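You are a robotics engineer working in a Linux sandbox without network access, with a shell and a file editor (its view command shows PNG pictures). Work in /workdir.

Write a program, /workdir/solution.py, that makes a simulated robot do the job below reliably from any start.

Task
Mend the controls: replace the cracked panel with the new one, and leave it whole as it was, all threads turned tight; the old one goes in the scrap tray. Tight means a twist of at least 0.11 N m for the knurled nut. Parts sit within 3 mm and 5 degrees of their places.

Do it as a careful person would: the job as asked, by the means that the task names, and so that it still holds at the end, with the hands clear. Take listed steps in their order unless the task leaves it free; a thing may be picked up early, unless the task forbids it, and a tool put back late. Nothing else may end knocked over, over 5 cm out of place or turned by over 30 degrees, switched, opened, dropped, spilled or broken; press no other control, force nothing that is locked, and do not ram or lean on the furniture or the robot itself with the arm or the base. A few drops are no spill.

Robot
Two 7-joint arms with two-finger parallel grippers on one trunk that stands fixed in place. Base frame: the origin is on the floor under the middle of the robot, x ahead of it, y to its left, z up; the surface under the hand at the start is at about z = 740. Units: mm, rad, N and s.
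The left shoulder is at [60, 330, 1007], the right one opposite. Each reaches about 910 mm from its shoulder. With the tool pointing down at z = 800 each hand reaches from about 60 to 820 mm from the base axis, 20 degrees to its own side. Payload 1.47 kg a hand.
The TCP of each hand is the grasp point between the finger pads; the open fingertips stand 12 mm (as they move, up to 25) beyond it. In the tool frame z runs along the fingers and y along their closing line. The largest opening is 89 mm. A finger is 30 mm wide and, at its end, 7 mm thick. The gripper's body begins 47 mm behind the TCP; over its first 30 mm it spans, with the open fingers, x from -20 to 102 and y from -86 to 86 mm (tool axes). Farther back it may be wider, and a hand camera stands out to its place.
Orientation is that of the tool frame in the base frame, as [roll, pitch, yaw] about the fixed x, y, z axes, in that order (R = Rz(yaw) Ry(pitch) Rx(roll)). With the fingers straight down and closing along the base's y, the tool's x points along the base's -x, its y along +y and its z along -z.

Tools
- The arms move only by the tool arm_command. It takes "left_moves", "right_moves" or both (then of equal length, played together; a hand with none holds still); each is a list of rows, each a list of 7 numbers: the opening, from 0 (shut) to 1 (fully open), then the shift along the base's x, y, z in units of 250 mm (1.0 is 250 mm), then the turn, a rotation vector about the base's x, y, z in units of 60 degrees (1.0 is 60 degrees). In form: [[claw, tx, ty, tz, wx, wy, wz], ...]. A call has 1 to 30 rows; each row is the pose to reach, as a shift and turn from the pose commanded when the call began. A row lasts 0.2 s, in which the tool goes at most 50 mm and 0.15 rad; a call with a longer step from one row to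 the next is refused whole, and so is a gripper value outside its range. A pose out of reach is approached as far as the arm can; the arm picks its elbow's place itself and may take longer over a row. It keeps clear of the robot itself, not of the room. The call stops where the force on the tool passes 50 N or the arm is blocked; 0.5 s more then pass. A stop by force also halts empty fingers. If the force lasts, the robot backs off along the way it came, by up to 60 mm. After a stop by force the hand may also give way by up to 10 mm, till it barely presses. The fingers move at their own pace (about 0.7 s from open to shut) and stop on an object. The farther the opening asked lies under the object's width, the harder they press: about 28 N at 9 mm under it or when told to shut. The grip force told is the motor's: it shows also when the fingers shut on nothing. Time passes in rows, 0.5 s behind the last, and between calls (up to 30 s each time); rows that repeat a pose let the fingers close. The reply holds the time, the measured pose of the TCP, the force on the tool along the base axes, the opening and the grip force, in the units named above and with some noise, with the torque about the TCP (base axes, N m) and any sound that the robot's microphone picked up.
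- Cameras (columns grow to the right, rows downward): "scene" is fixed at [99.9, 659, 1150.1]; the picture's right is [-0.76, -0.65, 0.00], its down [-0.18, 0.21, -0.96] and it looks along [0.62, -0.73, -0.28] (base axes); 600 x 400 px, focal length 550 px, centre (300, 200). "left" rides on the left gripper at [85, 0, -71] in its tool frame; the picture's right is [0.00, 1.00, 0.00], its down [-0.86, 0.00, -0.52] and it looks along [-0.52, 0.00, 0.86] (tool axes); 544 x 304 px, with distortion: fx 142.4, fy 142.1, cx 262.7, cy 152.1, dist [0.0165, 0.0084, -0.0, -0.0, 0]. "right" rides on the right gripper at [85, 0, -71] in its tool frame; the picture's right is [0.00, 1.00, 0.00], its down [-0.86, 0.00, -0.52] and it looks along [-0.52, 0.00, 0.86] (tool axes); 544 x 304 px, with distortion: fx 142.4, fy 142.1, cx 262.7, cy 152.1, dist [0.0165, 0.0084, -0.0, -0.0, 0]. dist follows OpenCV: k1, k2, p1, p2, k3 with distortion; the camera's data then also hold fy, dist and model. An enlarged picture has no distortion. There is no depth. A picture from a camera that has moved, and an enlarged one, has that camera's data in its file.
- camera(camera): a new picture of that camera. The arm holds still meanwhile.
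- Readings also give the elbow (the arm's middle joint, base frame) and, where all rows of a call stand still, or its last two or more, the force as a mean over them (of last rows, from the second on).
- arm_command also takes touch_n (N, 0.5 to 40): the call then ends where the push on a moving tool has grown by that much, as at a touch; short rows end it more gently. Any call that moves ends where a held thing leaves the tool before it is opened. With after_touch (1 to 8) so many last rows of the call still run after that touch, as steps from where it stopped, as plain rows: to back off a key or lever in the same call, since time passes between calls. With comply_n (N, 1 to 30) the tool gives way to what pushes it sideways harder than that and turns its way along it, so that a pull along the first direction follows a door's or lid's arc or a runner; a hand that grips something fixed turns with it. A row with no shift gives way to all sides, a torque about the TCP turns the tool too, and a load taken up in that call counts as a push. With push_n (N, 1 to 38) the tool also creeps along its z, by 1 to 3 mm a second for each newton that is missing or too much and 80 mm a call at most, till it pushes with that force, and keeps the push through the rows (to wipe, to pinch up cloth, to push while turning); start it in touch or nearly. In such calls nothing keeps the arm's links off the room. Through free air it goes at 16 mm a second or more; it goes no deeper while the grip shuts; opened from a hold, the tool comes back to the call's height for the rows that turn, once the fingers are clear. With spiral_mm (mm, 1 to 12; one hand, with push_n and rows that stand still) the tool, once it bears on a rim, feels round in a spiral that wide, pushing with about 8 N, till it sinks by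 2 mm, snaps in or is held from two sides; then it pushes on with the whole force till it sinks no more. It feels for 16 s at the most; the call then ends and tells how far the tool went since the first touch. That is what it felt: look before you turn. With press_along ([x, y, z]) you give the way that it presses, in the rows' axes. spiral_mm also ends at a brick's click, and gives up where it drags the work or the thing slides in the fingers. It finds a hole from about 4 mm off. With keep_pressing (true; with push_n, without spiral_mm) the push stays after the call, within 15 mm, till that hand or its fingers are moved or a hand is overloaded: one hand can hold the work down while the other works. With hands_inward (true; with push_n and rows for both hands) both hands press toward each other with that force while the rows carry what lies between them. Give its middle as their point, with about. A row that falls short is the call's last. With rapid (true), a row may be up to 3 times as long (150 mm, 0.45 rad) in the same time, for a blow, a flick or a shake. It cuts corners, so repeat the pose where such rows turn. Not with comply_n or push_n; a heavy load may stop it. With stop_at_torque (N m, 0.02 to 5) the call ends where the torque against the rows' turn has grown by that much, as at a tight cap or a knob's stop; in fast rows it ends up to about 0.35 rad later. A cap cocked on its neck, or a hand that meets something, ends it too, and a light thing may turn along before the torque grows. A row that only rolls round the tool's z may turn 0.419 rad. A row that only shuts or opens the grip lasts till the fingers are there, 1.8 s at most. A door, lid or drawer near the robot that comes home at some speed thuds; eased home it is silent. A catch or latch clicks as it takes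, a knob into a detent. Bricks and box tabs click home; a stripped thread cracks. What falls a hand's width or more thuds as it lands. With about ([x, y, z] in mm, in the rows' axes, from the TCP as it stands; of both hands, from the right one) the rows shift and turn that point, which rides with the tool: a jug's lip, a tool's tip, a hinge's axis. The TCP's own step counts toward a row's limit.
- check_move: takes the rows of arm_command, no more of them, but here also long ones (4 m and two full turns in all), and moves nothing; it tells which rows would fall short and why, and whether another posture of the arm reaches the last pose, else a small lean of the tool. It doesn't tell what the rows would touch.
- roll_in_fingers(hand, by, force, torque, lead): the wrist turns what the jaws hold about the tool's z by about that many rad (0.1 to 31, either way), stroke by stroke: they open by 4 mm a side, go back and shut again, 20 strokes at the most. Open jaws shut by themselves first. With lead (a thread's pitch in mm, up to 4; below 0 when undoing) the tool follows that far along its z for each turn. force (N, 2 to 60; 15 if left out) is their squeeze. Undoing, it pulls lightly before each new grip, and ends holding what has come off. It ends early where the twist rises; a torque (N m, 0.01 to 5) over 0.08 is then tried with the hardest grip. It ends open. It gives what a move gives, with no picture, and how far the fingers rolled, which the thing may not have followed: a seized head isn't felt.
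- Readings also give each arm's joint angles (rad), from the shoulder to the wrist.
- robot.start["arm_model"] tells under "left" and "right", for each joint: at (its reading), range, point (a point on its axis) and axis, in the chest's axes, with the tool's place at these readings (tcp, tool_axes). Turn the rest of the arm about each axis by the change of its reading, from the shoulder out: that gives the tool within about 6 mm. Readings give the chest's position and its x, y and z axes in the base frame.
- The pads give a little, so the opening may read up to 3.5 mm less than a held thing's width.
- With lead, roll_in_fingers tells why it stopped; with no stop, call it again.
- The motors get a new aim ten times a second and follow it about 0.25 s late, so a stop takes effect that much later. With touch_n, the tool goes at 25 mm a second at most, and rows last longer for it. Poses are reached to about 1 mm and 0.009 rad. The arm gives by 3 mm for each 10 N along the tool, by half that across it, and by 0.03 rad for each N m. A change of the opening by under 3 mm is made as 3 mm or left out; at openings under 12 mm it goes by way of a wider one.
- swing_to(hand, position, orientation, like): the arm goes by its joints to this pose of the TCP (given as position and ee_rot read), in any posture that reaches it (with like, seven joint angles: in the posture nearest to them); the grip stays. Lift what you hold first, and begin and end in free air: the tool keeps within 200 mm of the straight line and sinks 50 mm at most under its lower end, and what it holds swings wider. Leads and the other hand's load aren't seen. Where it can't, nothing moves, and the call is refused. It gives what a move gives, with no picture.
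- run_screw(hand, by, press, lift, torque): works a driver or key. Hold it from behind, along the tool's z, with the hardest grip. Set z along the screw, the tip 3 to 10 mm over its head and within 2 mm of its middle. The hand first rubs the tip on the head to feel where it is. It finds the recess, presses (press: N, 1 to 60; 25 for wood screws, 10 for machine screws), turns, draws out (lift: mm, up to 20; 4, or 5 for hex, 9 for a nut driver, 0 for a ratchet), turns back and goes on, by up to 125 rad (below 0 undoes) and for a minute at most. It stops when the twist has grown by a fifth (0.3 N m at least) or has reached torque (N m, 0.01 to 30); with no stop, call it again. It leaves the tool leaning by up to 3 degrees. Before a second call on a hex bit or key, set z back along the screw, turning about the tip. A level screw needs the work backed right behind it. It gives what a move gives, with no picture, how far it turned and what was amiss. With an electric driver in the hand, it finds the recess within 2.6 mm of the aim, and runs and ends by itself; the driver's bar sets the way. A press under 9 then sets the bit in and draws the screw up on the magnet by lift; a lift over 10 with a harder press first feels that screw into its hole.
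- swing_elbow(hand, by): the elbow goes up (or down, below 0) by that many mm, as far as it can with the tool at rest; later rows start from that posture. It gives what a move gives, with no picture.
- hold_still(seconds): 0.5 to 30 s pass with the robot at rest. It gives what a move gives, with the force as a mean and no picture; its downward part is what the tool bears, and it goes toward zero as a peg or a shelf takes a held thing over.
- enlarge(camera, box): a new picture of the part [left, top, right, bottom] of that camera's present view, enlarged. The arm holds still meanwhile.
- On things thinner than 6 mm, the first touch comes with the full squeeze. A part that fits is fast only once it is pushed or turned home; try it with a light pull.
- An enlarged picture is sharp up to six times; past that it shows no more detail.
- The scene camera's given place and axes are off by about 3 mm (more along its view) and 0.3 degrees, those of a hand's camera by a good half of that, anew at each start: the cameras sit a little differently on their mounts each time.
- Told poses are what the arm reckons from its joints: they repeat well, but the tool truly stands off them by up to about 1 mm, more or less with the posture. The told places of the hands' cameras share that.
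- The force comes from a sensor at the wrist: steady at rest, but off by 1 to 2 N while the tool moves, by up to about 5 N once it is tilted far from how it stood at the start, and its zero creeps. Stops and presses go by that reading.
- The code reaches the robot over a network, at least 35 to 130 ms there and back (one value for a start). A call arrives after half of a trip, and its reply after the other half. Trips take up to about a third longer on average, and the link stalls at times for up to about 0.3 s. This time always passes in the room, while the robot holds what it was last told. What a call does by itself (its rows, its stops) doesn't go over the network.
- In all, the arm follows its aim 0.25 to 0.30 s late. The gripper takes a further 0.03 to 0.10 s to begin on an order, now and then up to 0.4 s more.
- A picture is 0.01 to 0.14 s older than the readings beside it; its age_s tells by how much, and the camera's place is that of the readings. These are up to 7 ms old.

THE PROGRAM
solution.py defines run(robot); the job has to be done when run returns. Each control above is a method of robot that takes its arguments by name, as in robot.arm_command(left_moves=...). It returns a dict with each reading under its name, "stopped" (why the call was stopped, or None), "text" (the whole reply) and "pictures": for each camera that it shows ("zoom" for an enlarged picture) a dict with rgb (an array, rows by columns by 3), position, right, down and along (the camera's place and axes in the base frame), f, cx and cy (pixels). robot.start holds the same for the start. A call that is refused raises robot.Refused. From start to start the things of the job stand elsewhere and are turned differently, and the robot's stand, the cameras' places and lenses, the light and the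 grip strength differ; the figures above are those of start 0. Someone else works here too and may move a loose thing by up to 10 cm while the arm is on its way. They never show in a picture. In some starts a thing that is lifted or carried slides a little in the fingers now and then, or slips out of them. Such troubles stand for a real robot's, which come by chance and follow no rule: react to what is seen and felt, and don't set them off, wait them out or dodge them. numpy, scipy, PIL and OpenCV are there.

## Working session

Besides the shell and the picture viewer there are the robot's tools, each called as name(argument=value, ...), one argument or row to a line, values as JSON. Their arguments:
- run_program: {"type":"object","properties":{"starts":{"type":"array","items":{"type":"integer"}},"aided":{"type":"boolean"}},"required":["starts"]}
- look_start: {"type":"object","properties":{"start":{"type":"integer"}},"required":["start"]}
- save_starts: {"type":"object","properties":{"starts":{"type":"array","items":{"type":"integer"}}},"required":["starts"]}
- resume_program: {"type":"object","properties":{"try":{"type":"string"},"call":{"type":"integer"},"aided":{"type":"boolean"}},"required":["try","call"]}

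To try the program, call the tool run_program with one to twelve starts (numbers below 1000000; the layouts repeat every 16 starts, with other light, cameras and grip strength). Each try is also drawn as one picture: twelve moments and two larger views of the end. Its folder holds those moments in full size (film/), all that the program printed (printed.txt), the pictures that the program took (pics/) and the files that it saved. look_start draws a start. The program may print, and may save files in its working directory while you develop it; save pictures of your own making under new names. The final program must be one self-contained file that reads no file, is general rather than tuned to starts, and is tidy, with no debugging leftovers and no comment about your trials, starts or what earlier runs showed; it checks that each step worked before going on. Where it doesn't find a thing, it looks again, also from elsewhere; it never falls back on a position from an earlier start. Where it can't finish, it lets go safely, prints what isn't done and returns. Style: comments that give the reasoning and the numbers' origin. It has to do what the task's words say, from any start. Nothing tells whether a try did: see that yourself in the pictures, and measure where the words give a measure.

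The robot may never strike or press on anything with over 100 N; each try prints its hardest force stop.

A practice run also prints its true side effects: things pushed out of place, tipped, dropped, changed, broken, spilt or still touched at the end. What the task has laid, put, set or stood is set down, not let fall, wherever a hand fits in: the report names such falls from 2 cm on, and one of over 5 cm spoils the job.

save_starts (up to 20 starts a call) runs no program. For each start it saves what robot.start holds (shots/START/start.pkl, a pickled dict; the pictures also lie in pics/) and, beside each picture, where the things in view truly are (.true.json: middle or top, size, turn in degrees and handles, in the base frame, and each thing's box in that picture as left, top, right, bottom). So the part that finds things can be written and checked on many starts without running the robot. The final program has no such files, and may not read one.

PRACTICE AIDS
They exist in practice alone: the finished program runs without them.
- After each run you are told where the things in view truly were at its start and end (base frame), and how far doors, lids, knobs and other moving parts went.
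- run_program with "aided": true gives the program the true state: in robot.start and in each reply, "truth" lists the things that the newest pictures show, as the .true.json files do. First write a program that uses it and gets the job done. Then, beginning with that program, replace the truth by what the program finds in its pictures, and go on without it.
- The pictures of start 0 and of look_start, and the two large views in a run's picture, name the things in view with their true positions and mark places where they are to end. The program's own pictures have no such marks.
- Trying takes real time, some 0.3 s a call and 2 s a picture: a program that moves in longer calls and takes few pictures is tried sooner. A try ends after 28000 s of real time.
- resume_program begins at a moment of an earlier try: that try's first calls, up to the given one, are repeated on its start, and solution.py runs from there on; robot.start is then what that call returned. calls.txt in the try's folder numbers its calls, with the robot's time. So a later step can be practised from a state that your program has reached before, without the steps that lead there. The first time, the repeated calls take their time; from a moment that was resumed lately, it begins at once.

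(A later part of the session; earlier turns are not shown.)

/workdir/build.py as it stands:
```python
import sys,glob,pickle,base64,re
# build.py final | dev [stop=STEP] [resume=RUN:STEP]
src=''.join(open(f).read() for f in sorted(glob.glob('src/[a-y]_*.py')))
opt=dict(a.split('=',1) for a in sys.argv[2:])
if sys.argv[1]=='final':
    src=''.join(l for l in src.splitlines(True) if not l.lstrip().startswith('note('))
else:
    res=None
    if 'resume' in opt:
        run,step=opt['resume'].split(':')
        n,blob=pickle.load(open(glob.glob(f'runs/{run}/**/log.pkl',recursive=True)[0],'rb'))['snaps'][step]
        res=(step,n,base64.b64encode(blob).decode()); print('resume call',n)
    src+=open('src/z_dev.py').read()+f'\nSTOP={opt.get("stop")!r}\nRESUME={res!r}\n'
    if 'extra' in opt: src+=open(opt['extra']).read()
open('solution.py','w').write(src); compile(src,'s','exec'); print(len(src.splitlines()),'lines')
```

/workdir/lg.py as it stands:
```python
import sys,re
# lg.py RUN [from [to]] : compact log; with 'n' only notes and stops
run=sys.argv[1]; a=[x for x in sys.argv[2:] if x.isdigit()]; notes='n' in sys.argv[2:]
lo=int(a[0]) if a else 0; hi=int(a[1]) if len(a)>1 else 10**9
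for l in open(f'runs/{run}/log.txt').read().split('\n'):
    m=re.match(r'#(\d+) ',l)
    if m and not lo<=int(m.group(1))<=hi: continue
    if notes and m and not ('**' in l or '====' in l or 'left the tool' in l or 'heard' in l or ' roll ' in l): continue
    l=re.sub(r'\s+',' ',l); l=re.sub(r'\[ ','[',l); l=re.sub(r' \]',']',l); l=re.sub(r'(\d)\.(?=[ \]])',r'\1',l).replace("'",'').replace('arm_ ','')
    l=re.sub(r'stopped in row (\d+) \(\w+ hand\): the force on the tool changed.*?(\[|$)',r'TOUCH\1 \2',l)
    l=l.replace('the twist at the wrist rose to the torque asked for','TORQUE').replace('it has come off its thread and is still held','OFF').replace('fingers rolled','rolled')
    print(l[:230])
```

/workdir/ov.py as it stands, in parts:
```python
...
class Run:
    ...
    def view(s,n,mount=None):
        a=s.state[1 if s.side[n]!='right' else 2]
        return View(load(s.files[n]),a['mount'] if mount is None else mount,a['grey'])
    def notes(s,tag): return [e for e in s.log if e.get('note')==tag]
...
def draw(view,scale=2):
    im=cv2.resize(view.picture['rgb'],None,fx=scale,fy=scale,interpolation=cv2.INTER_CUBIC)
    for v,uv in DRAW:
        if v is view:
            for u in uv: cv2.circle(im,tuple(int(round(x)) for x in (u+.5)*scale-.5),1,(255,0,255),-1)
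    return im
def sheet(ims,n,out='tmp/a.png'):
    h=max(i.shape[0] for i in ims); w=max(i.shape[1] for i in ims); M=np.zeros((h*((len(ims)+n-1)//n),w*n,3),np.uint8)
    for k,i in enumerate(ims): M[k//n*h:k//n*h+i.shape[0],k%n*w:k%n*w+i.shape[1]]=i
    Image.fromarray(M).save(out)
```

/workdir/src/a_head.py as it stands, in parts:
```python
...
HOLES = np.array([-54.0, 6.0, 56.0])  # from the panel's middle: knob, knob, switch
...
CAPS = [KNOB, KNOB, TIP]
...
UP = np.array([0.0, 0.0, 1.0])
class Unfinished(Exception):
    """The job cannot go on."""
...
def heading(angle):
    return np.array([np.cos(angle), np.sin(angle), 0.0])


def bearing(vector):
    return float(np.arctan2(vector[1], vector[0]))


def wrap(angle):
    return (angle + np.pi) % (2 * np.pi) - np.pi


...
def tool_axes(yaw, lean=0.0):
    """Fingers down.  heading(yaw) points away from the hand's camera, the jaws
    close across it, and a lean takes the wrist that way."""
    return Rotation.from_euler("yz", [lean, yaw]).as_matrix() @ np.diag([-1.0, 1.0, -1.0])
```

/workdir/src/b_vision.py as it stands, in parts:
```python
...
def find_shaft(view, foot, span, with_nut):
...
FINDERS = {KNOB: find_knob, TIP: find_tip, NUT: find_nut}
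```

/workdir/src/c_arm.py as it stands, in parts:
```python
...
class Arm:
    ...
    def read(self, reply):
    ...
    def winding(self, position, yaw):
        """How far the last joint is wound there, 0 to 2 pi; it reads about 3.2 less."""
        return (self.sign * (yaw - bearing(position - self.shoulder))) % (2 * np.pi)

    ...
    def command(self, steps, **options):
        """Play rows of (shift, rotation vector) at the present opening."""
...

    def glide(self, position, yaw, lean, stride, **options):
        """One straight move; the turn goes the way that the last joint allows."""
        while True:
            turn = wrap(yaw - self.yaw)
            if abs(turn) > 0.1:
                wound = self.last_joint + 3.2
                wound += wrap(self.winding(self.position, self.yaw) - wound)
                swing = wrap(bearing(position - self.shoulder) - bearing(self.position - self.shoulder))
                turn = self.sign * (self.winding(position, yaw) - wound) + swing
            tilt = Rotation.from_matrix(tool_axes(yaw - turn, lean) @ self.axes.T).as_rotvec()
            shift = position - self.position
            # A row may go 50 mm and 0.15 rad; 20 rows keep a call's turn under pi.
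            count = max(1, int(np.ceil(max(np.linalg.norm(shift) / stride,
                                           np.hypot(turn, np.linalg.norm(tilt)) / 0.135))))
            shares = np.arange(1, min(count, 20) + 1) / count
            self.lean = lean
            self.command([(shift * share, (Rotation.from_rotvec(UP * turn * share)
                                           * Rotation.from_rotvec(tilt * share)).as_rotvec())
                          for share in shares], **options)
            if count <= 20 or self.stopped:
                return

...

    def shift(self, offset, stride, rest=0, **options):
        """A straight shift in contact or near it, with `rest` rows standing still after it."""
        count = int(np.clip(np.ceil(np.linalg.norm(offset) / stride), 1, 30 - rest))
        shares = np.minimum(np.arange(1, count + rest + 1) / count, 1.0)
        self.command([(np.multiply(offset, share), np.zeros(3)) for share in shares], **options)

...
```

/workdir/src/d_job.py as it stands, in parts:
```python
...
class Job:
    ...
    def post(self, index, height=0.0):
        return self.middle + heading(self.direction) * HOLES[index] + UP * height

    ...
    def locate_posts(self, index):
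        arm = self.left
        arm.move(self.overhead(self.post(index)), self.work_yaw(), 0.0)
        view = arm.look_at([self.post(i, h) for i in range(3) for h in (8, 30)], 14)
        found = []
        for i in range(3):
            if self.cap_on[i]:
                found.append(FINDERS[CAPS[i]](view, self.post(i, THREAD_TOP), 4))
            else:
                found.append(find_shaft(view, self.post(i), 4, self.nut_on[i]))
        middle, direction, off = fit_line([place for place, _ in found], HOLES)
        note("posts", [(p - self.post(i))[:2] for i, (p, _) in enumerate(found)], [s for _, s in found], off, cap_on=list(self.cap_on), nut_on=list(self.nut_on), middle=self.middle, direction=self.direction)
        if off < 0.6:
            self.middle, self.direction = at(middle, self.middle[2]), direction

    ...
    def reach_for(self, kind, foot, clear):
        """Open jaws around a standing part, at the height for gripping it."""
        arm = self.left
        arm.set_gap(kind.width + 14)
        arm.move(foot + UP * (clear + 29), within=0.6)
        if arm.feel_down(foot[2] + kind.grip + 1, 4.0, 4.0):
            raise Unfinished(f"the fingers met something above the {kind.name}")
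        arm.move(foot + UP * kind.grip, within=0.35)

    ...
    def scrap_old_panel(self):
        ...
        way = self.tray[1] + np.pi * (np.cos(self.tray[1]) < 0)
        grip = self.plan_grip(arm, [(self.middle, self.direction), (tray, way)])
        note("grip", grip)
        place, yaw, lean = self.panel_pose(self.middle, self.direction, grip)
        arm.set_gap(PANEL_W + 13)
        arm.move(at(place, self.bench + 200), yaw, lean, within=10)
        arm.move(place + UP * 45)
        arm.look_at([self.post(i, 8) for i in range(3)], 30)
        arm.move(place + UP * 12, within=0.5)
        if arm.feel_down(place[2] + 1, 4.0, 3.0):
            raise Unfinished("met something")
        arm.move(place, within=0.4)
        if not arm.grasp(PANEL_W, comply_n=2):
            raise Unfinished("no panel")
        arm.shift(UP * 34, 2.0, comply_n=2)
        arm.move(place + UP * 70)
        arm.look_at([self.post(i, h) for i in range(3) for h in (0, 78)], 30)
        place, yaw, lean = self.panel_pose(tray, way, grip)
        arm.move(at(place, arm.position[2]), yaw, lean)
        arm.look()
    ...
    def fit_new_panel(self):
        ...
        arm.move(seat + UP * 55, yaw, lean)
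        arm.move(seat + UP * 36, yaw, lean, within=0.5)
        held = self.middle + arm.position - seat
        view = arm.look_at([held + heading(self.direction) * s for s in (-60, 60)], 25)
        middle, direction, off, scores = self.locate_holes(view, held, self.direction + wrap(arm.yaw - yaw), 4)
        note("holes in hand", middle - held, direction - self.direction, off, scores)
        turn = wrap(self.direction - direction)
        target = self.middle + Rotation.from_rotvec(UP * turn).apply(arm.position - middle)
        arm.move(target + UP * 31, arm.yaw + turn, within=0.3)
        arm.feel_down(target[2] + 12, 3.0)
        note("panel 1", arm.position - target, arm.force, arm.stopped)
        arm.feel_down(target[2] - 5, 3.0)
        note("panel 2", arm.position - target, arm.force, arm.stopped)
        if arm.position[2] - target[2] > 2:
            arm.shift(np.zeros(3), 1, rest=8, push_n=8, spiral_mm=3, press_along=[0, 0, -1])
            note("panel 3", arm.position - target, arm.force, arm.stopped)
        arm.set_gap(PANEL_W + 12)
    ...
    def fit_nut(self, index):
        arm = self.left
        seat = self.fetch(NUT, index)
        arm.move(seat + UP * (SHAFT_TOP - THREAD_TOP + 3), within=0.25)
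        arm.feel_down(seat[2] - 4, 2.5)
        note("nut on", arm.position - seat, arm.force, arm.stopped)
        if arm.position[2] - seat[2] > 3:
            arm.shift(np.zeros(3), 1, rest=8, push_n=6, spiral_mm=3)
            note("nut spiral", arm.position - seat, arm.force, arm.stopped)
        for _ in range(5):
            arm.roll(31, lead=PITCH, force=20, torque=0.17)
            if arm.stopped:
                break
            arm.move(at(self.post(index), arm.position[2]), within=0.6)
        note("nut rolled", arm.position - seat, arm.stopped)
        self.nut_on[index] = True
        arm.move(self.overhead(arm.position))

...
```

View /workdir/tmp/a.png

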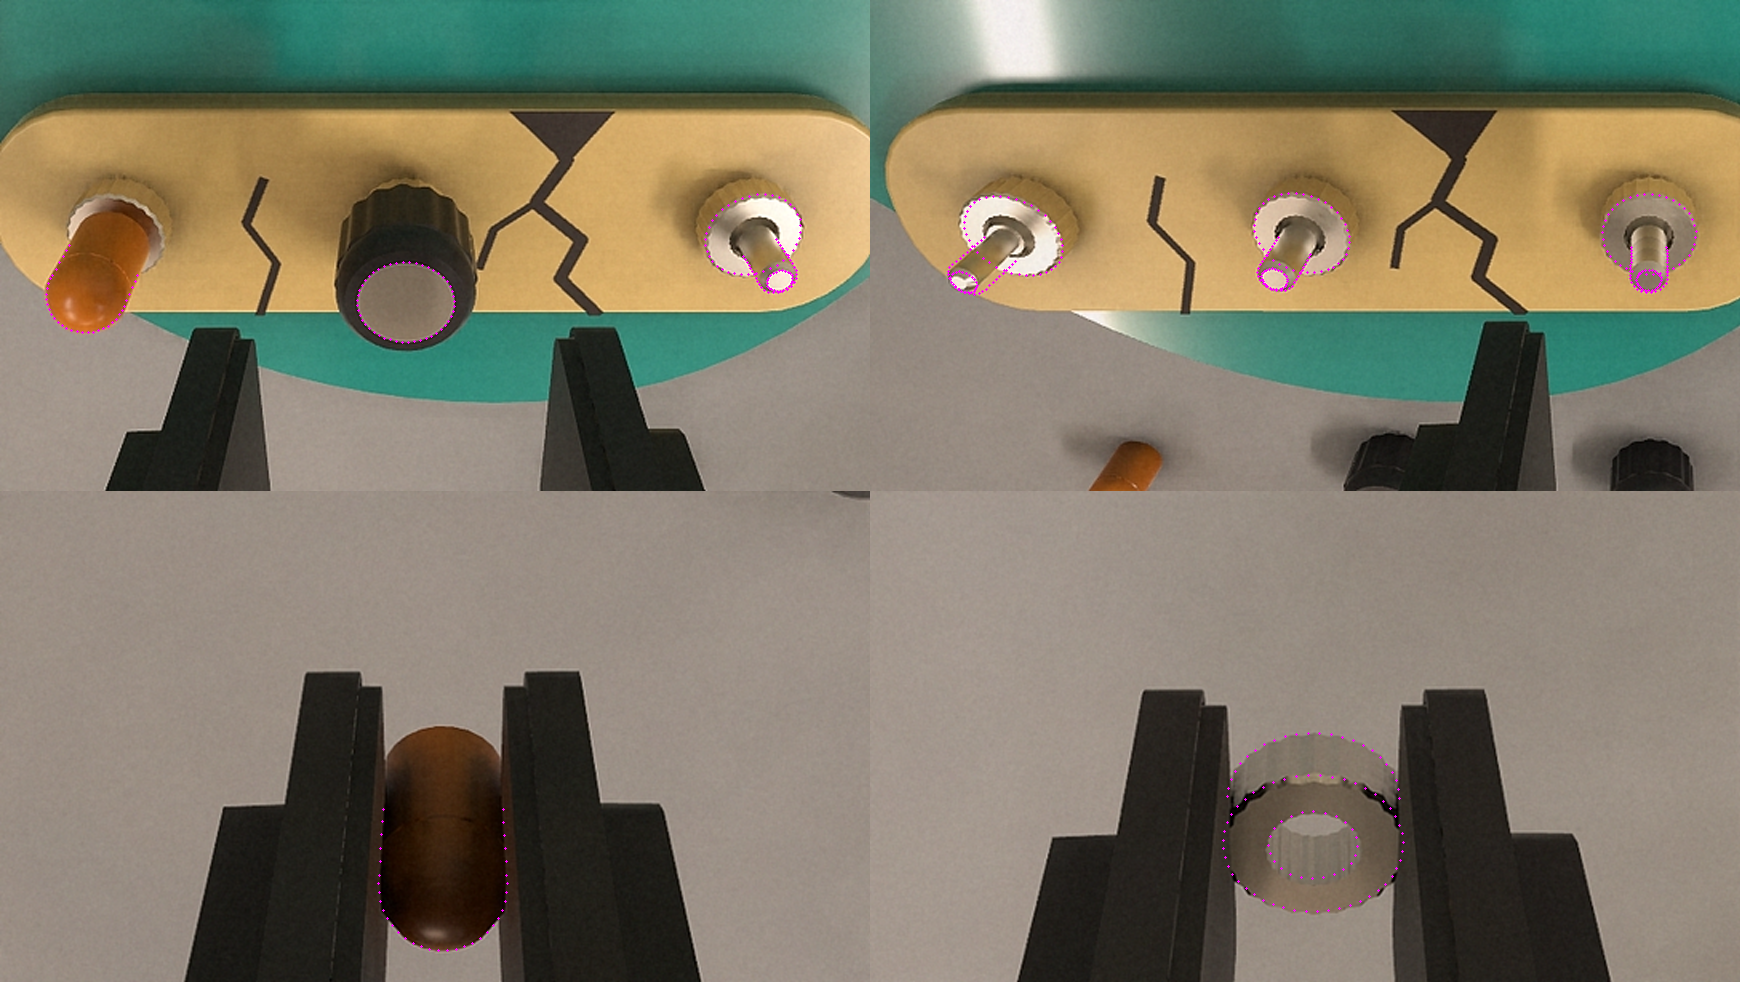

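```bash
cd /workdir && python - <<'E'
s=open('src/c_arm.py').read()
a=s.index('    def glide('); b=s.index('    def shift(')
s=s[:a]+'''    def glide(self, position, yaw, lean, gain):
        """That share of a straight move; the turn goes the way the last joint allows."""
        turn = wrap(yaw - self.yaw)
        if abs(turn) > 0.1:
            wound = self.last_joint + 3.2
            wound += wrap(self.winding(self.position, self.yaw) - wound)
            swing = wrap(bearing(position - self.shoulder) - bearing(self.position - self.shoulder))
            turn = self.sign * (self.winding(position, yaw) - wound) + swing
        tilt = Rotation.from_matrix(tool_axes(yaw - turn, lean) @ self.axes.T).as_rotvec()
        shift = position - self.position
        # A row may go 50 mm and 0.15 rad, and 22 such rows turn by less than pi.
        count = int(max(np.linalg.norm(shift) / 40, np.hypot(turn, np.linalg.norm(tilt)) / 0.135)) + 1
        steps = [(shift * share, (Rotation.from_rotvec(UP * turn * share) * Rotation.from_rotvec(tilt * share)).as_rotvec())
                 for share in gain * np.arange(1, min(count, 22) + 1) / count]
        # Rows at rest let the arm settle: a picture is older than the readings.
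        self.command(steps + steps[-1:] * 3)

    def move(self, position, yaw=None, lean=None, within=2.5):
        """Go through free air, and correct until the TCP is there: a pose out of reach
        falls short without a word, and the joints stick and then overshoot, which
        is why small errors are corrected by half."""
        yaw = self.yaw if yaw is None else yaw
        self.lean = self.lean if lean is None else lean
        for attempt in range(7):
            error = position - self.position
            miss = np.linalg.norm(error * [1.0, 1.0, 0.6])
            slant = Rotation.from_matrix(tool_axes(yaw, self.lean) @ self.axes.T).magnitude()
            if miss < within and slant < 0.007 + within / 200:
                return
            if attempt < 6:
                self.glide(position, yaw, self.lean, 0.55 if miss < 1.5 and slant < 0.02 else 1.0)
            if self.stopped and "left the tool" not in self.stopped:
                raise Unfinished(f"the {self.side} arm was stopped: {self.stopped}")
        if miss > within + 2.5 or slant > 0.05:
            raise Unfinished(f"the {self.side} arm does not get to {np.round(position)}")

'''+s[b:]
open('src/c_arm.py','w').write(s)
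s=open('src/d_job.py').read()
s=s.replace('within=0.35','within=0.5').replace('within=0.25','within=0.4').replace('within=0.3)','within=0.4)').replace('within=0.6','within=0.8').replace('if off < 0.6','if off < 0.9')
open('src/d_job.py','w').write(s)
E
python build.py dev
```

```text
884 lines
```

run_program(
  starts=[0,6,9,15],
  aided=true,
)

```text
start 0: the program ran to its end; ended at 1493 s after 326 calls; force stops 0; side effects: none; picture: runs/015_start0/film.png
truly, at the start (base frame, mm): new panel middle [618.0, -87.0, 754.0], turned -9.0 degrees; knurled nut middle [571.0, 151.0, 791.0], turned -90.0 degrees; switch tip middle [571.0, 151.0, 806.0], turned -90.0 degrees; knurled nut middle [578.0, 101.0, 791.0], turned -90.0 degrees; black knob middle [578.0, 101.0, 805.0], turned -90.0 degrees; knurled nut middle [586.0, 42.0, 791.0], turned -90.0 degrees; black knob middle [586.0, 42.0, 805.0], turned -90.0 degrees; cracked panel middle [579.0, 95.0, 784.0], turned -82.0 degrees; scrap tray top [643.0, -185.0, 744.0], turned -90.0 degrees; panel rest middle [618.0, -87.0, 745.0], turned -9.0 degrees; scrap tray middle [643.0, -185.0, 752.0], turned -90.0 degrees; guitar body middle [672.0, 182.0, 774.0], turned -90.0 degrees
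truly, at the end (base frame, mm): new panel middle [578.0, 97.0, 784.0], turned -82.0 degrees; knurled nut middle [571.0, 152.0, 791.0], turned -123.0 degrees; switch tip middle [571.0, 152.0, 806.0], turned -91.0 degrees; knurled nut middle [578.0, 103.0, 791.0], turned -122.0 degrees; black knob middle [578.0, 103.0, 805.0], turned -102.0 degrees; knurled nut middle [586.0, 43.0, 791.0], turned -122.0 degrees; black knob middle [586.0, 43.0, 805.0], turned -104.0 degrees; cracked panel middle [644.0, -186.0, 748.0], turned 180.0 degrees; scrap tray top [643.0, -185.0, 744.0], turned -90.0 degrees; gold pole piece middle [569.0, 502.0, 759.0], turned -90.0 degrees; silver pole piece middle [569.0, 538.0, 759.0], turned -90.0 degrees; gold pole piece middle [605.0, 502.0, 759.0], turned -90.0 degrees; silver pole piece middle [605.0, 538.0, 759.0], turned -90.0 degrees; pole holder middle [623.0, 520.0, 747.0], turned 0.0 degrees; gold pole piece middle [641.0, 502.0, 759.0], turned -90.0 degrees
DEV done clear 326 1492.6

start 6: the program ran to its end; ended at 1544 s after 349 calls; force stops 0; side effects: none; picture: runs/015_start6/film.png
truly, at the start (base frame, mm): new panel middle [487.0, 31.0, 754.0], turned 12.0 degrees; knurled nut middle [521.0, 250.0, 791.0], turned -90.0 degrees; switch tip middle [521.0, 250.0, 806.0], turned -90.0 degrees; knurled nut middle [528.0, 201.0, 791.0], turned -90.0 degrees; black knob middle [528.0, 201.0, 805.0], turned -90.0 degrees; knurled nut middle [537.0, 142.0, 791.0], turned -90.0 degrees; black knob middle [537.0, 142.0, 805.0], turned -90.0 degrees; cracked panel middle [529.0, 195.0, 784.0], turned -82.0 degrees; scrap tray top [593.0, -85.0, 744.0], turned -90.0 degrees; panel rest middle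 [487.0, 31.0, 745.0], turned 12.0 degrees; guitar body middle [622.0, 281.0, 774.0], turned -90.0 degrees; scrap tray middle [593.0, -85.0, 752.0], turned -90.0 degrees
truly, at the end (base frame, mm): new panel middle [525.0, 196.0, 784.0], turned -82.0 degrees; knurled nut middle [517.0, 252.0, 791.0], turned 28.0 degrees; switch tip middle [517.0, 252.0, 806.0], turned -95.0 degrees; knurled nut middle [523.0, 202.0, 791.0], turned -121.0 degrees; black knob middle [523.0, 202.0, 805.0], turned -103.0 degrees; knurled nut middle [531.0, 143.0, 791.0], turned 148.0 degrees; black knob middle [531.0, 143.0, 805.0], turned -105.0 degrees; cracked panel middle [595.0, -85.0, 748.0], turned 180.0 degrees; scrap tray top [593.0, -85.0, 744.0], turned -90.0 degrees; gold pole piece middle [519.0, 602.0, 759.0], turned -90.0 degrees; silver pole piece middle [519.0, 638.0, 759.0], turned -90.0 degrees; gold pole piece middle [555.0, 602.0, 759.0], turned -90.0 degrees; silver pole piece middle [555.0, 638.0, 759.0], turned -90.0 degrees; gold pole piece middle [591.0, 602.0, 759.0], turned -90.0 degrees; pole holder middle [573.0, 620.0, 747.0], turned 0.0 degrees; silver pole piece middle [591.0, 638.0, 759.0], turned -90.0 degrees
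DEV done clear 349 1543.6

start 9: the program ran to its end; ended at 1525 s after 352 calls; force stops 0; side effects: none; picture: runs/015_start9/film.png
truly, at the start (base frame, mm): new panel middle [696.0, -80.0, 754.0], turned 13.0 degrees; knurled nut middle [571.0, 151.0, 791.0], turned -90.0 degrees; switch tip middle [571.0, 151.0, 806.0], turned -90.0 degrees; knurled nut middle [578.0, 101.0, 791.0], turned -90.0 degrees; black knob middle [578.0, 101.0, 805.0], turned -90.0 degrees; black knob middle [586.0, 42.0, 805.0], turned -90.0 degrees; cracked panel middle [579.0, 95.0, 784.0], turned -82.0 degrees; scrap tray top [643.0, -185.0, 744.0], turned -90.0 degrees; scrap tray middle [643.0, -185.0, 752.0], turned -90.0 degrees; guitar body middle [672.0, 182.0, 774.0], turned -90.0 degrees; gold pole piece middle [569.0, 502.0, 759.0], turned -90.0 degrees; gold pole piece middle [605.0, 502.0, 759.0], turned -90.0 degrees
truly, at the end (base frame, mm): new panel middle [578.0, 95.0, 784.0], turned -82.0 degrees; knurled nut middle [570.0, 151.0, 791.0], turned 91.0 degrees; switch tip middle [570.0, 151.0, 806.0], turned -91.0 degrees; knurled nut middle [577.0, 102.0, 791.0], turned -120.0 degrees; black knob middle [577.0, 102.0, 805.0], turned -92.0 degrees; knurled nut middle [585.0, 42.0, 791.0], turned -119.0 degrees; black knob middle [585.0, 42.0, 805.0], turned -94.0 degrees; cracked panel middle [643.0, -184.0, 748.0], turned 180.0 degrees; scrap tray top [643.0, -185.0, 744.0], turned -90.0 degrees; gold pole piece middle [569.0, 502.0, 759.0], turned -90.0 degrees; silver pole piece middle [569.0, 538.0, 759.0], turned -90.0 degrees; gold pole piece middle [605.0, 502.0, 759.0], turned -90.0 degrees; silver pole piece middle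 [605.0, 538.0, 759.0], turned -90.0 degrees; pole holder middle [623.0, 520.0, 747.0], turned 0.0 degrees; gold pole piece middle [641.0, 502.0, 759.0], turned -90.0 degrees
DEV done clear 352 1524.8

start 15: the program ran to its end; ended at 1500 s after 340 calls; force stops 0; side effects: none; picture: runs/015_start15/film.png
truly, at the start (base frame, mm): new panel middle [524.0, -140.0, 754.0], turned 5.0 degrees; knurled nut middle [521.0, 101.0, 791.0], turned -90.0 degrees; switch tip middle [521.0, 101.0, 806.0], turned -90.0 degrees; knurled nut middle [528.0, 51.0, 791.0], turned -90.0 degrees; black knob middle [528.0, 51.0, 805.0], turned -90.0 degrees; knurled nut middle [537.0, -8.0, 791.0], turned -90.0 degrees; black knob middle [537.0, -8.0, 805.0], turned -90.0 degrees; cracked panel middle [529.0, 45.0, 784.0], turned -82.0 degrees; scrap tray top [593.0, -235.0, 744.0], turned -90.0 degrees; panel rest middle [524.0, -140.0, 745.0], turned 5.0 degrees; guitar body middle [622.0, 132.0, 774.0], turned -90.0 degrees; scrap tray middle [593.0, -235.0, 752.0], turned -90.0 degrees; gold pole piece middle [519.0, 452.0, 759.0], turned -90.0 degrees; gold pole piece middle [555.0, 452.0, 759.0], turned -90.0 degrees; gold pole piece middle [591.0, 452.0, 759.0], turned -90.0 degrees; silver pole piece middle [519.0, 488.0, 759.0], turned -90.0 degrees
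truly, at the end (base frame, mm): new panel middle [528.0, 46.0, 784.0], turned -83.0 degrees; knurled nut middle [522.0, 102.0, 791.0], turned -123.0 degrees; switch tip middle [522.0, 102.0, 810.0], turned -104.0 degrees; knurled nut middle [528.0, 53.0, 791.0], turned -120.0 degrees; black knob middle [528.0, 53.0, 805.0], turned -104.0 degrees; knurled nut middle [535.0, -7.0, 791.0], turned -119.0 degrees; black knob middle [535.0, -7.0, 805.0], turned -105.0 degrees; cracked panel middle [594.0, -236.0, 748.0], turned 180.0 degrees; scrap tray top [593.0, -235.0, 744.0], turned -90.0 degrees; silver pole piece middle [519.0, 488.0, 759.0], turned -90.0 degrees; gold pole piece middle [519.0, 452.0, 759.0], turned -90.0 degrees; silver pole piece middle [555.0, 488.0, 759.0], turned -90.0 degrees; gold pole piece middle [555.0, 452.0, 759.0], turned -90.0 degrees; pole holder middle [573.0, 470.0, 747.0], turned 0.0 degrees; silver pole piece middle [591.0, 488.0, 759.0], turned -90.0 degrees; gold pole piece middle [591.0, 452.0, 759.0], turned -90.0 degrees
DEV done clear 340 1500.1
```

```bash
cd /workdir
python lg.py 015_start15 n | grep -v ' roll ' | cut -c1-170
```

```text
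#0 ==== prepare
#23 ** calibrated [-1.11 -0.94 0.23 0 0 0] 12 6.56 0.075 739.77
#24 ==== pull cap 0
#26 ** posts [[-0.16 -0.03] [-0.21 -0.07] [-0.77 0.45]] [0.688 0.799 0.571] 0.395
#34 64.4 l 9 [0 0 18] p=[536.6 -8.3 841.9] yaw=-172.2 t=[4 -0] f=[-0.1 -0.3 0] gap=22.8 [heard: pop]
#37 ** held knob [0.36 -0.02 -0] 0.737 [0.01 -0.04 0.35]
#39 ** set down knob [-0.11 0.28 28.43]
#41 ==== pull cap 1
#43 ** posts [[-0.21 0.49] [0 0.17] [-0.22 0.32]] [0.521 0.689 0.565] 0.213
#53 92.8 l 9 [0 0 18] p=[527.6 51.4 841.9] yaw=-171.8 t=[1 6] f=[-0.1 -0.1 -0.2] gap=22.8 [heard: pop]
#56 ** held knob [-0.11 0.31 0] 0.736 [-0.11 0.31 0]
#58 ** set down knob [0.33 0.19 28.53]
#60 ==== pull cap 2
#62 ** posts [[-0.92 0.07] [-0.18 0.17] [-0.53 -0.22]] [0.542 0.393 0.586] 0.387
#73 122.8 l 9 [0 0 18] p=[521.3 100.9 841.7] yaw=-171.8 t=[0 -2] f=[0 -0.2 -0.2] gap=12.5 [heard: pop]
#76 ** held switch tip [-0.08 -0.11 -0] 0.555 [-4.15 -0.02 3.45]
#78 ** set down switch tip [0.13 0.1 28.43]
#80 ==== undo nut 0
#82 ** posts [[-0.17 0.03] [0.22 -0.22] [-0.45 -0.28]] [0.391 0.512 0.392] 0.367
#97 ** held nut [1.27 -0.19 0] 0.330 [1.45 -0.14 -0.2]
#99 ** set down nut [0.35 -0.06 27.83]
#101 ==== undo nut 1
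#103 ** posts [[0.57 0.89] [0.74 0.48] [0.9 -0.07]] [0.524 0.388 0.322] 0.521
#118 ** held nut [2.26 -0.07 -0] 0.430 [1.95 -0.04 0.35]
#120 ** set down nut [0.3 -0.27 28.53]
#122 ==== undo nut 2
#124 ** posts [[-0.63 0.77] [0 0.6] [4.47 0.16]] [0.585 0.440 0.339] 1.43
#142 ** held nut [1.58 -0.19 0] 0.390 [-1.34 0.19 3.05]
#144 ** set down nut [-0.34 -0.67 28.73]
#146 ==== scrap
#148 ** posts [[-0.55 1.2] [-0.32 0.77] [2.35 -0.25]] [0.537 0.439 0.334] 1.15
#150 ** grip [0 0.000 -1]
#170 ** tray truth [0.84 -8.54 8.23]
#174 ** tray [1 -0.3 1.03]
#179 ==== new panel
#182 ** posts [[-0.46 0.87] [-0.03 0.54] [4.21 -1.18]] [0.516 0.325 0.365] 1.76
#182 ** grip [0 0.000 1]
#185 ** panel truth [0.02 -3.2 4.23]
#185 ** holes [523.62 -139.32 749.77] -3.05 0.098 [0.702 0.688 0.664]
#185 ** grip [0 0.000 1]
#188 ** panel truth [0.38 -0.68 4.23]
#188 ** holes [523.66 -139.38 749.77] -3.05 0.056 [0.697 0.682 0.659]
#202 ** holes in hand [0.15 0.11 0] -0.000 0.129 [0.652 0.653 0.691]
#204 ** panel 1 [-0.1 -0.34 14.93] [-0.5 -0.1 0.8] TOUCH20 
#205 ** panel 2 [-0.3 -0.24 14.73] [-0.4 0.1 1] TOUCH4 
#206 ** panel 3 [-1.3 0.96 -0.47] [6.3 -2.7 6.5] 
#209 ==== fit nut 0
#213 ** part nut [0.5 0.15] 0.345
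#221 ** posts [[-0.57 1.78] [0.91 1.54] [0.87 1.56]] [0.491 0.480 0.407] 0.473
#222 ** held nut [-0.31 -0.3 0] 0.358 [1.32 -0.23 -1.55]
#224 ** nut on [-0.03 0.38 -0.07] [0.1 -0.4 0.9] TOUCH17 
#226 ** nut rolled [-1.43 -0.12 -7.17] TORQUE
#227 ==== fit nut 1
#231 ** part nut [0.29 -0.06] 0.374
#243 ** posts [[-0.83 0.42] [0 0.2] [0.5 -0.17]] [0.432 0.545 0.388] 0.395
#244 ** held nut [0.29 -0.28 0] 0.331 [-2.42 0.4 2.55]
#246 ** nut on [0.13 -0.18 -0.87] [0.2 -0.3 0.8] TOUCH18 
#248 ** nut rolled [-0.17 0.02 -7.97] TORQUE
#249 ==== fit nut 2
#253 ** part nut [-0.42 -0.13] 0.359
#265 ** posts [[-0.06 0.15] [-0.45 -0.1] [0.03 -0.35]] [0.493 0.378 0.425] 0.313
#266 ** held nut [0.61 -0.5 0] 0.364 [1.65 -0.51 -1.19]
#268 ** nut on [0.22 0.07 0.13] [0.7 -0.9 0.8] TOUCH17 
#271 ** nut rolled [-0.88 -0.73 -6.87] TORQUE
#272 ==== fit cap 0
#276 ** part knob [-0.19 -0.22] 0.678
#284 ** posts [[0 -0.77] [-0.32 -0.7] [-1.27 -1.18]] [0.496 0.381 0.376] 0.312
#285 ** held knob [0.06 0.08 -0] 0.725 [-0.1 0.08 0.15]
#287 ** cap on [-0.04 -0.08 11.03] [0.7 -0.3 0.6] TOUCH8 
#288 ** cap spiral [-0.14 -0.18 0.93] [0.7 -0.2 1.2] stopped in row 11 (left hand): it sank and bears again, or is held from two sides; the commanded pose is now the meas
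#289 1422.7 l 9 [0 0 0] {push_n: 20, comply_n: 2} p=[536.8 -6 820.2] yaw=-173.2 t=[17 -7] f=[0.7 0.1 17.9] gap=21.6 [heard: snap]
#289 ** cap pushed [1.26 0.72 -3.57] [0.7 0.1 17.9] True
#292 ==== fit cap 1
#296 ** part knob [-0.45 -0.57] 0.671
#309 ** posts [[-0.13 0.32] [0.25 0.14] [0.28 -0.18]] [0.789 0.543 0.326] 0.296
#310 ** held knob [-0.14 -0.27 0] 0.734 [-0.52 -0.26 0.35]
#312 ** cap on [0.41 0.12 1.33] [0.7 0 1.4] TOUCH17 
#313 1458.7 l 9 [0 0 0] {push_n: 20, comply_n: 2} p=[529.5 53.2 820.5] yaw=-172.6 t=[15 -4] f=[-0.7 1.7 19.3] gap=21.6 [heard: snap]
#313 ** cap pushed [1.51 0.32 -3.27] [-0.7 1.7 19.3] True
#316 ==== fit cap 2
#320 ** part switch tip [-0.6 0] 0.613
#327 ** posts [[0.13 0.25] [0.31 0.03] [0.57 -0.15]] [0.751 0.762 0.428] 0.231
#328 ** held switch tip [0.59 0.46 -0] 0.570 [-2.89 0.55 2.99]
#331 ** cap on [-0.25 -0.26 12.43] [0.5 -0.3 0.6] TOUCH6 
#332 ** cap spiral [-0.15 -0.16 4.93] [1 -0.7 1.7] stopped in row 11 (left hand): it sank and bears again, or is held from two sides; the commanded pose is now the measur
#333 ** cap pushed [-0.05 -0.16 1.53] [-2.6 0.4 19.1] False
#336 ==== clear
#338 ** posts [[0 -0.03] [-0.07 -0.17] [-3.81 1.33]] [0.789 0.684 0.561] 1.46
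```

View /workdir/runs/015_start15/film.png

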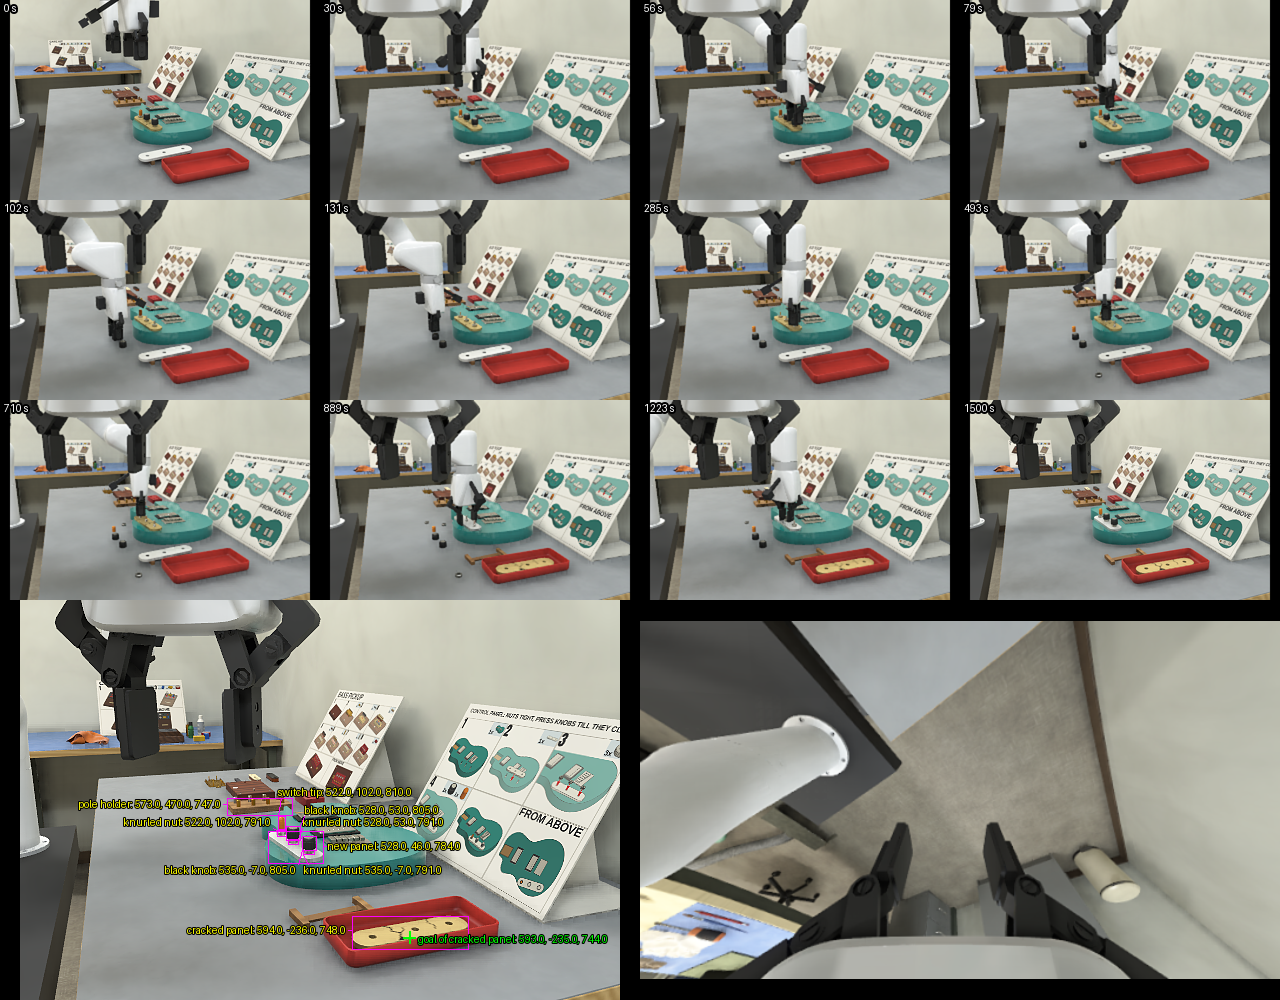

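```bash
cd /workdir && for s in 0 6 9; do echo S$s; python lg.py 015_start$s n | grep -E "\*\* (grip|tray |panel [123]|nut (on|rolled|spiral)|cap |calib|holes in)" | grep -v truth | sed 's/stopped in row.*//; s/\*\* //' | cut -c1-110; done
cat > t1.py <<'E'
from ov import *
R=Run('015_start15'); ims=[]
for e in R.notes('posts'):
  if e['n'] in (103,124,148,182,221,284):
    v=R.view(e['n']); k=e['k']; post=lambda i,h=0:k['middle']+heading(k['direction'])*HOLES[i]+UP*h
    for i in range(3):
        if k['cap_on'][i]: FINDERS[CAPS[i]](v,post(i,16),4)
        else: find_shaft(v,post(i),4,k['nut_on'][i])
    ims.append(draw(v,1.5))
sheet(ims,2)
E
python t1.py
```

```text
S0
#23 calibrated [0.06 0.2 -0.57 -0 -0 -0] 12 1.71 0.038 740.08
#138 grip [0 0.000 -1]
#156 tray [0.7 -0.4 0.32]
#164 grip [0 0.000 1]
#167 grip [0 0.000 1]
#179 holes in hand [0.69 0.5 0] -0.002 0.183 [0.682 0.662 0.694]
#183 panel 1 [-0.19 0.73 11.62] [-0.9 0 -0.6] 
#184 panel 2 [-0.09 0.13 0.32] [-0.7 -0.3 0.7] TOUCH15 
#206 nut on [0.32 0.19 -0.38] [-0.9 -0.4 0.4] TOUCH18 
#211 nut rolled [-0.18 0.39 -9.08] TORQUE
#232 nut on [-0.06 0.08 -0.68] [-0.8 0.2 0.5] TOUCH18 
#236 nut rolled [-0.66 0.28 -7.18] TORQUE
#252 nut on [0.26 -0.26 -0.78] [-1.1 0.5 -0.2] TOUCH18 
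#255 nut rolled [-0.74 0.54 -8.98] TORQUE
#272 cap on [0.19 -0.09 9.72] [-1.1 0.1 0] TOUCH9 
#273 cap spiral [-0.81 1.01 -0.88] [-1.4 -6.3 9] 
#274 cap pushed [-0.71 0.51 -1.88] [-3.7 -0.1 20.6] True
#297 cap on [0.03 -0.19 10.62] [-1.3 0.3 0] TOUCH8 
#298 cap spiral [-0.07 0.81 0.52] [-1.5 0.2 1.2] 
#299 cap pushed [1.33 0.51 -3.28] [-1.6 1 18.1] True
#317 cap on [0.32 -0.3 12.32] [-1.2 0.1 0] TOUCH6 
#318 cap spiral [-1.08 0.1 3.82] [-0.6 -0.4 0.6] 
#319 cap pushed [-0.88 0.2 -1.08] [-3.8 0.7 19.7] True
S6
#22 calibrated [-0.33 -0.15 -0.56 0 -0 0] 12 6.33 0.107 739.98
#136 grip [-15 0.000 1]
#154 tray [0.2 0.1 0.42]
#162 grip [0 0.000 1]
#165 grip [0 0.000 1]
#179 holes in hand [0.12 -1.01 0] 0.002 0.155 [0.655 0.687 0.728]
#183 panel 1 [-0.12 -0.14 12.72] [-1.1 -0.5 -0.2] 
#184 panel 2 [0.08 -0.04 0.12] [-1.5 -0.5 0.5] TOUCH14 
#206 nut on [0.48 0.05 1.02] [-2.1 0 0.1] TOUCH17 
#213 nut rolled [-0.52 0.35 -7.18] TORQUE
#239 nut on [0.22 0.15 10.32] [-1.1 -0.9 0.3] TOUCH7 
#240 nut spiral [-2.58 0.55 -0.98] [-0.3 -0.7 0.2] 
#243 nut rolled [-2.28 -0.05 -8.18] TORQUE
#265 nut on [0.41 -0.35 0.72] [-1 -0.5 -0.4] TOUCH17 
#269 nut rolled [0.61 0.55 -7.18] TORQUE
#290 cap on [0.36 -0.24 11.52] [-1.4 -0.3 -0.3] TOUCH7 
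#291 cap spiral [0.06 0.16 0.22] [-1.2 0.3 1] 
#292 cap pushed [0.66 0.26 -1.98] [-2.6 0.4 18.9] True
#315 cap on [-0.24 -0.23 11.42] [-1.3 -0.2 -0.4] TOUCH7 
#316 cap spiral [-0.04 0.27 -0.88] [-1.4 -0.3 1.2] 
#317 cap pushed [-0.24 0.47 -1.88] [-3.9 0.4 20.5] True
#340 cap on [-0.49 -0 10.32] [-1.3 -0.5 -0.1] TOUCH7 
#341 cap spiral [-2.29 2.4 -0.48] [-0.9 -0.3 0.6] 
#342 cap pushed [-1.29 2.5 -4.08] [-3.5 0.3 19.5] False
S9
#23 calibrated [1.57 0.67 0.79 0 0 0] 12 6.75 0.009 739.98
#135 grip [0 0.000 -1]
#155 tray [0.6 0.1 0.62]
#163 grip [15 0.262 1]
#166 grip [15 0.262 1]
#180 holes in hand [0.59 0.29 0] 0.002 0.495 [0.658 0.408 0.628]
#182 panel 1 [0.04 0.03 12.05] [-0.1 0.1 -0.8] 
#183 panel 2 [0.34 -0.27 0.35] [-0.3 0.2 0.4] TOUCH16 
#211 nut on [-0.34 -0.04 14.32] [0.1 0 0.4] TOUCH4 
#212 nut spiral [4.06 1.76 0.62] [0.5 -0.2 0.9] 
#216 nut rolled [-1.84 0.66 -7.98] TORQUE
#239 nut on [-0.24 0.27 -0.58] [0.1 0.4 -0.2] TOUCH17 
#242 nut rolled [-0.84 -0.23 -7.58] TORQUE
#259 nut on [0.3 0.27 1.32] [-0.1 0.2 -0.3] TOUCH16 
#267 nut rolled [-0.9 0.37 -5.38] TORQUE
#288 cap on [0.57 -0.62 12.22] [0.2 -0.1 0.4] TOUCH8 
#289 cap spiral [-1.53 0.38 1.12] [0.1 0.1 1.7] 
#290 cap pushed [-1.43 0.78 -1.38] [-1 0.7 17.4] True
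#316 cap on [-0 -0.26 0.82] [0 0.3 0] TOUCH17 
#317 cap pushed [0.2 0.24 -1.18] [-1.3 1.7 18.9] True
#343 cap on [0.1 0.67 12.62] [-0.1 0 -0.1] TOUCH6 
#344 cap spiral [-1 -0.13 3.42] [0.6 0.1 1.1] 
#345 cap pushed [-1.1 0.27 -0.78] [-2.9 1.1 19.8] True
```

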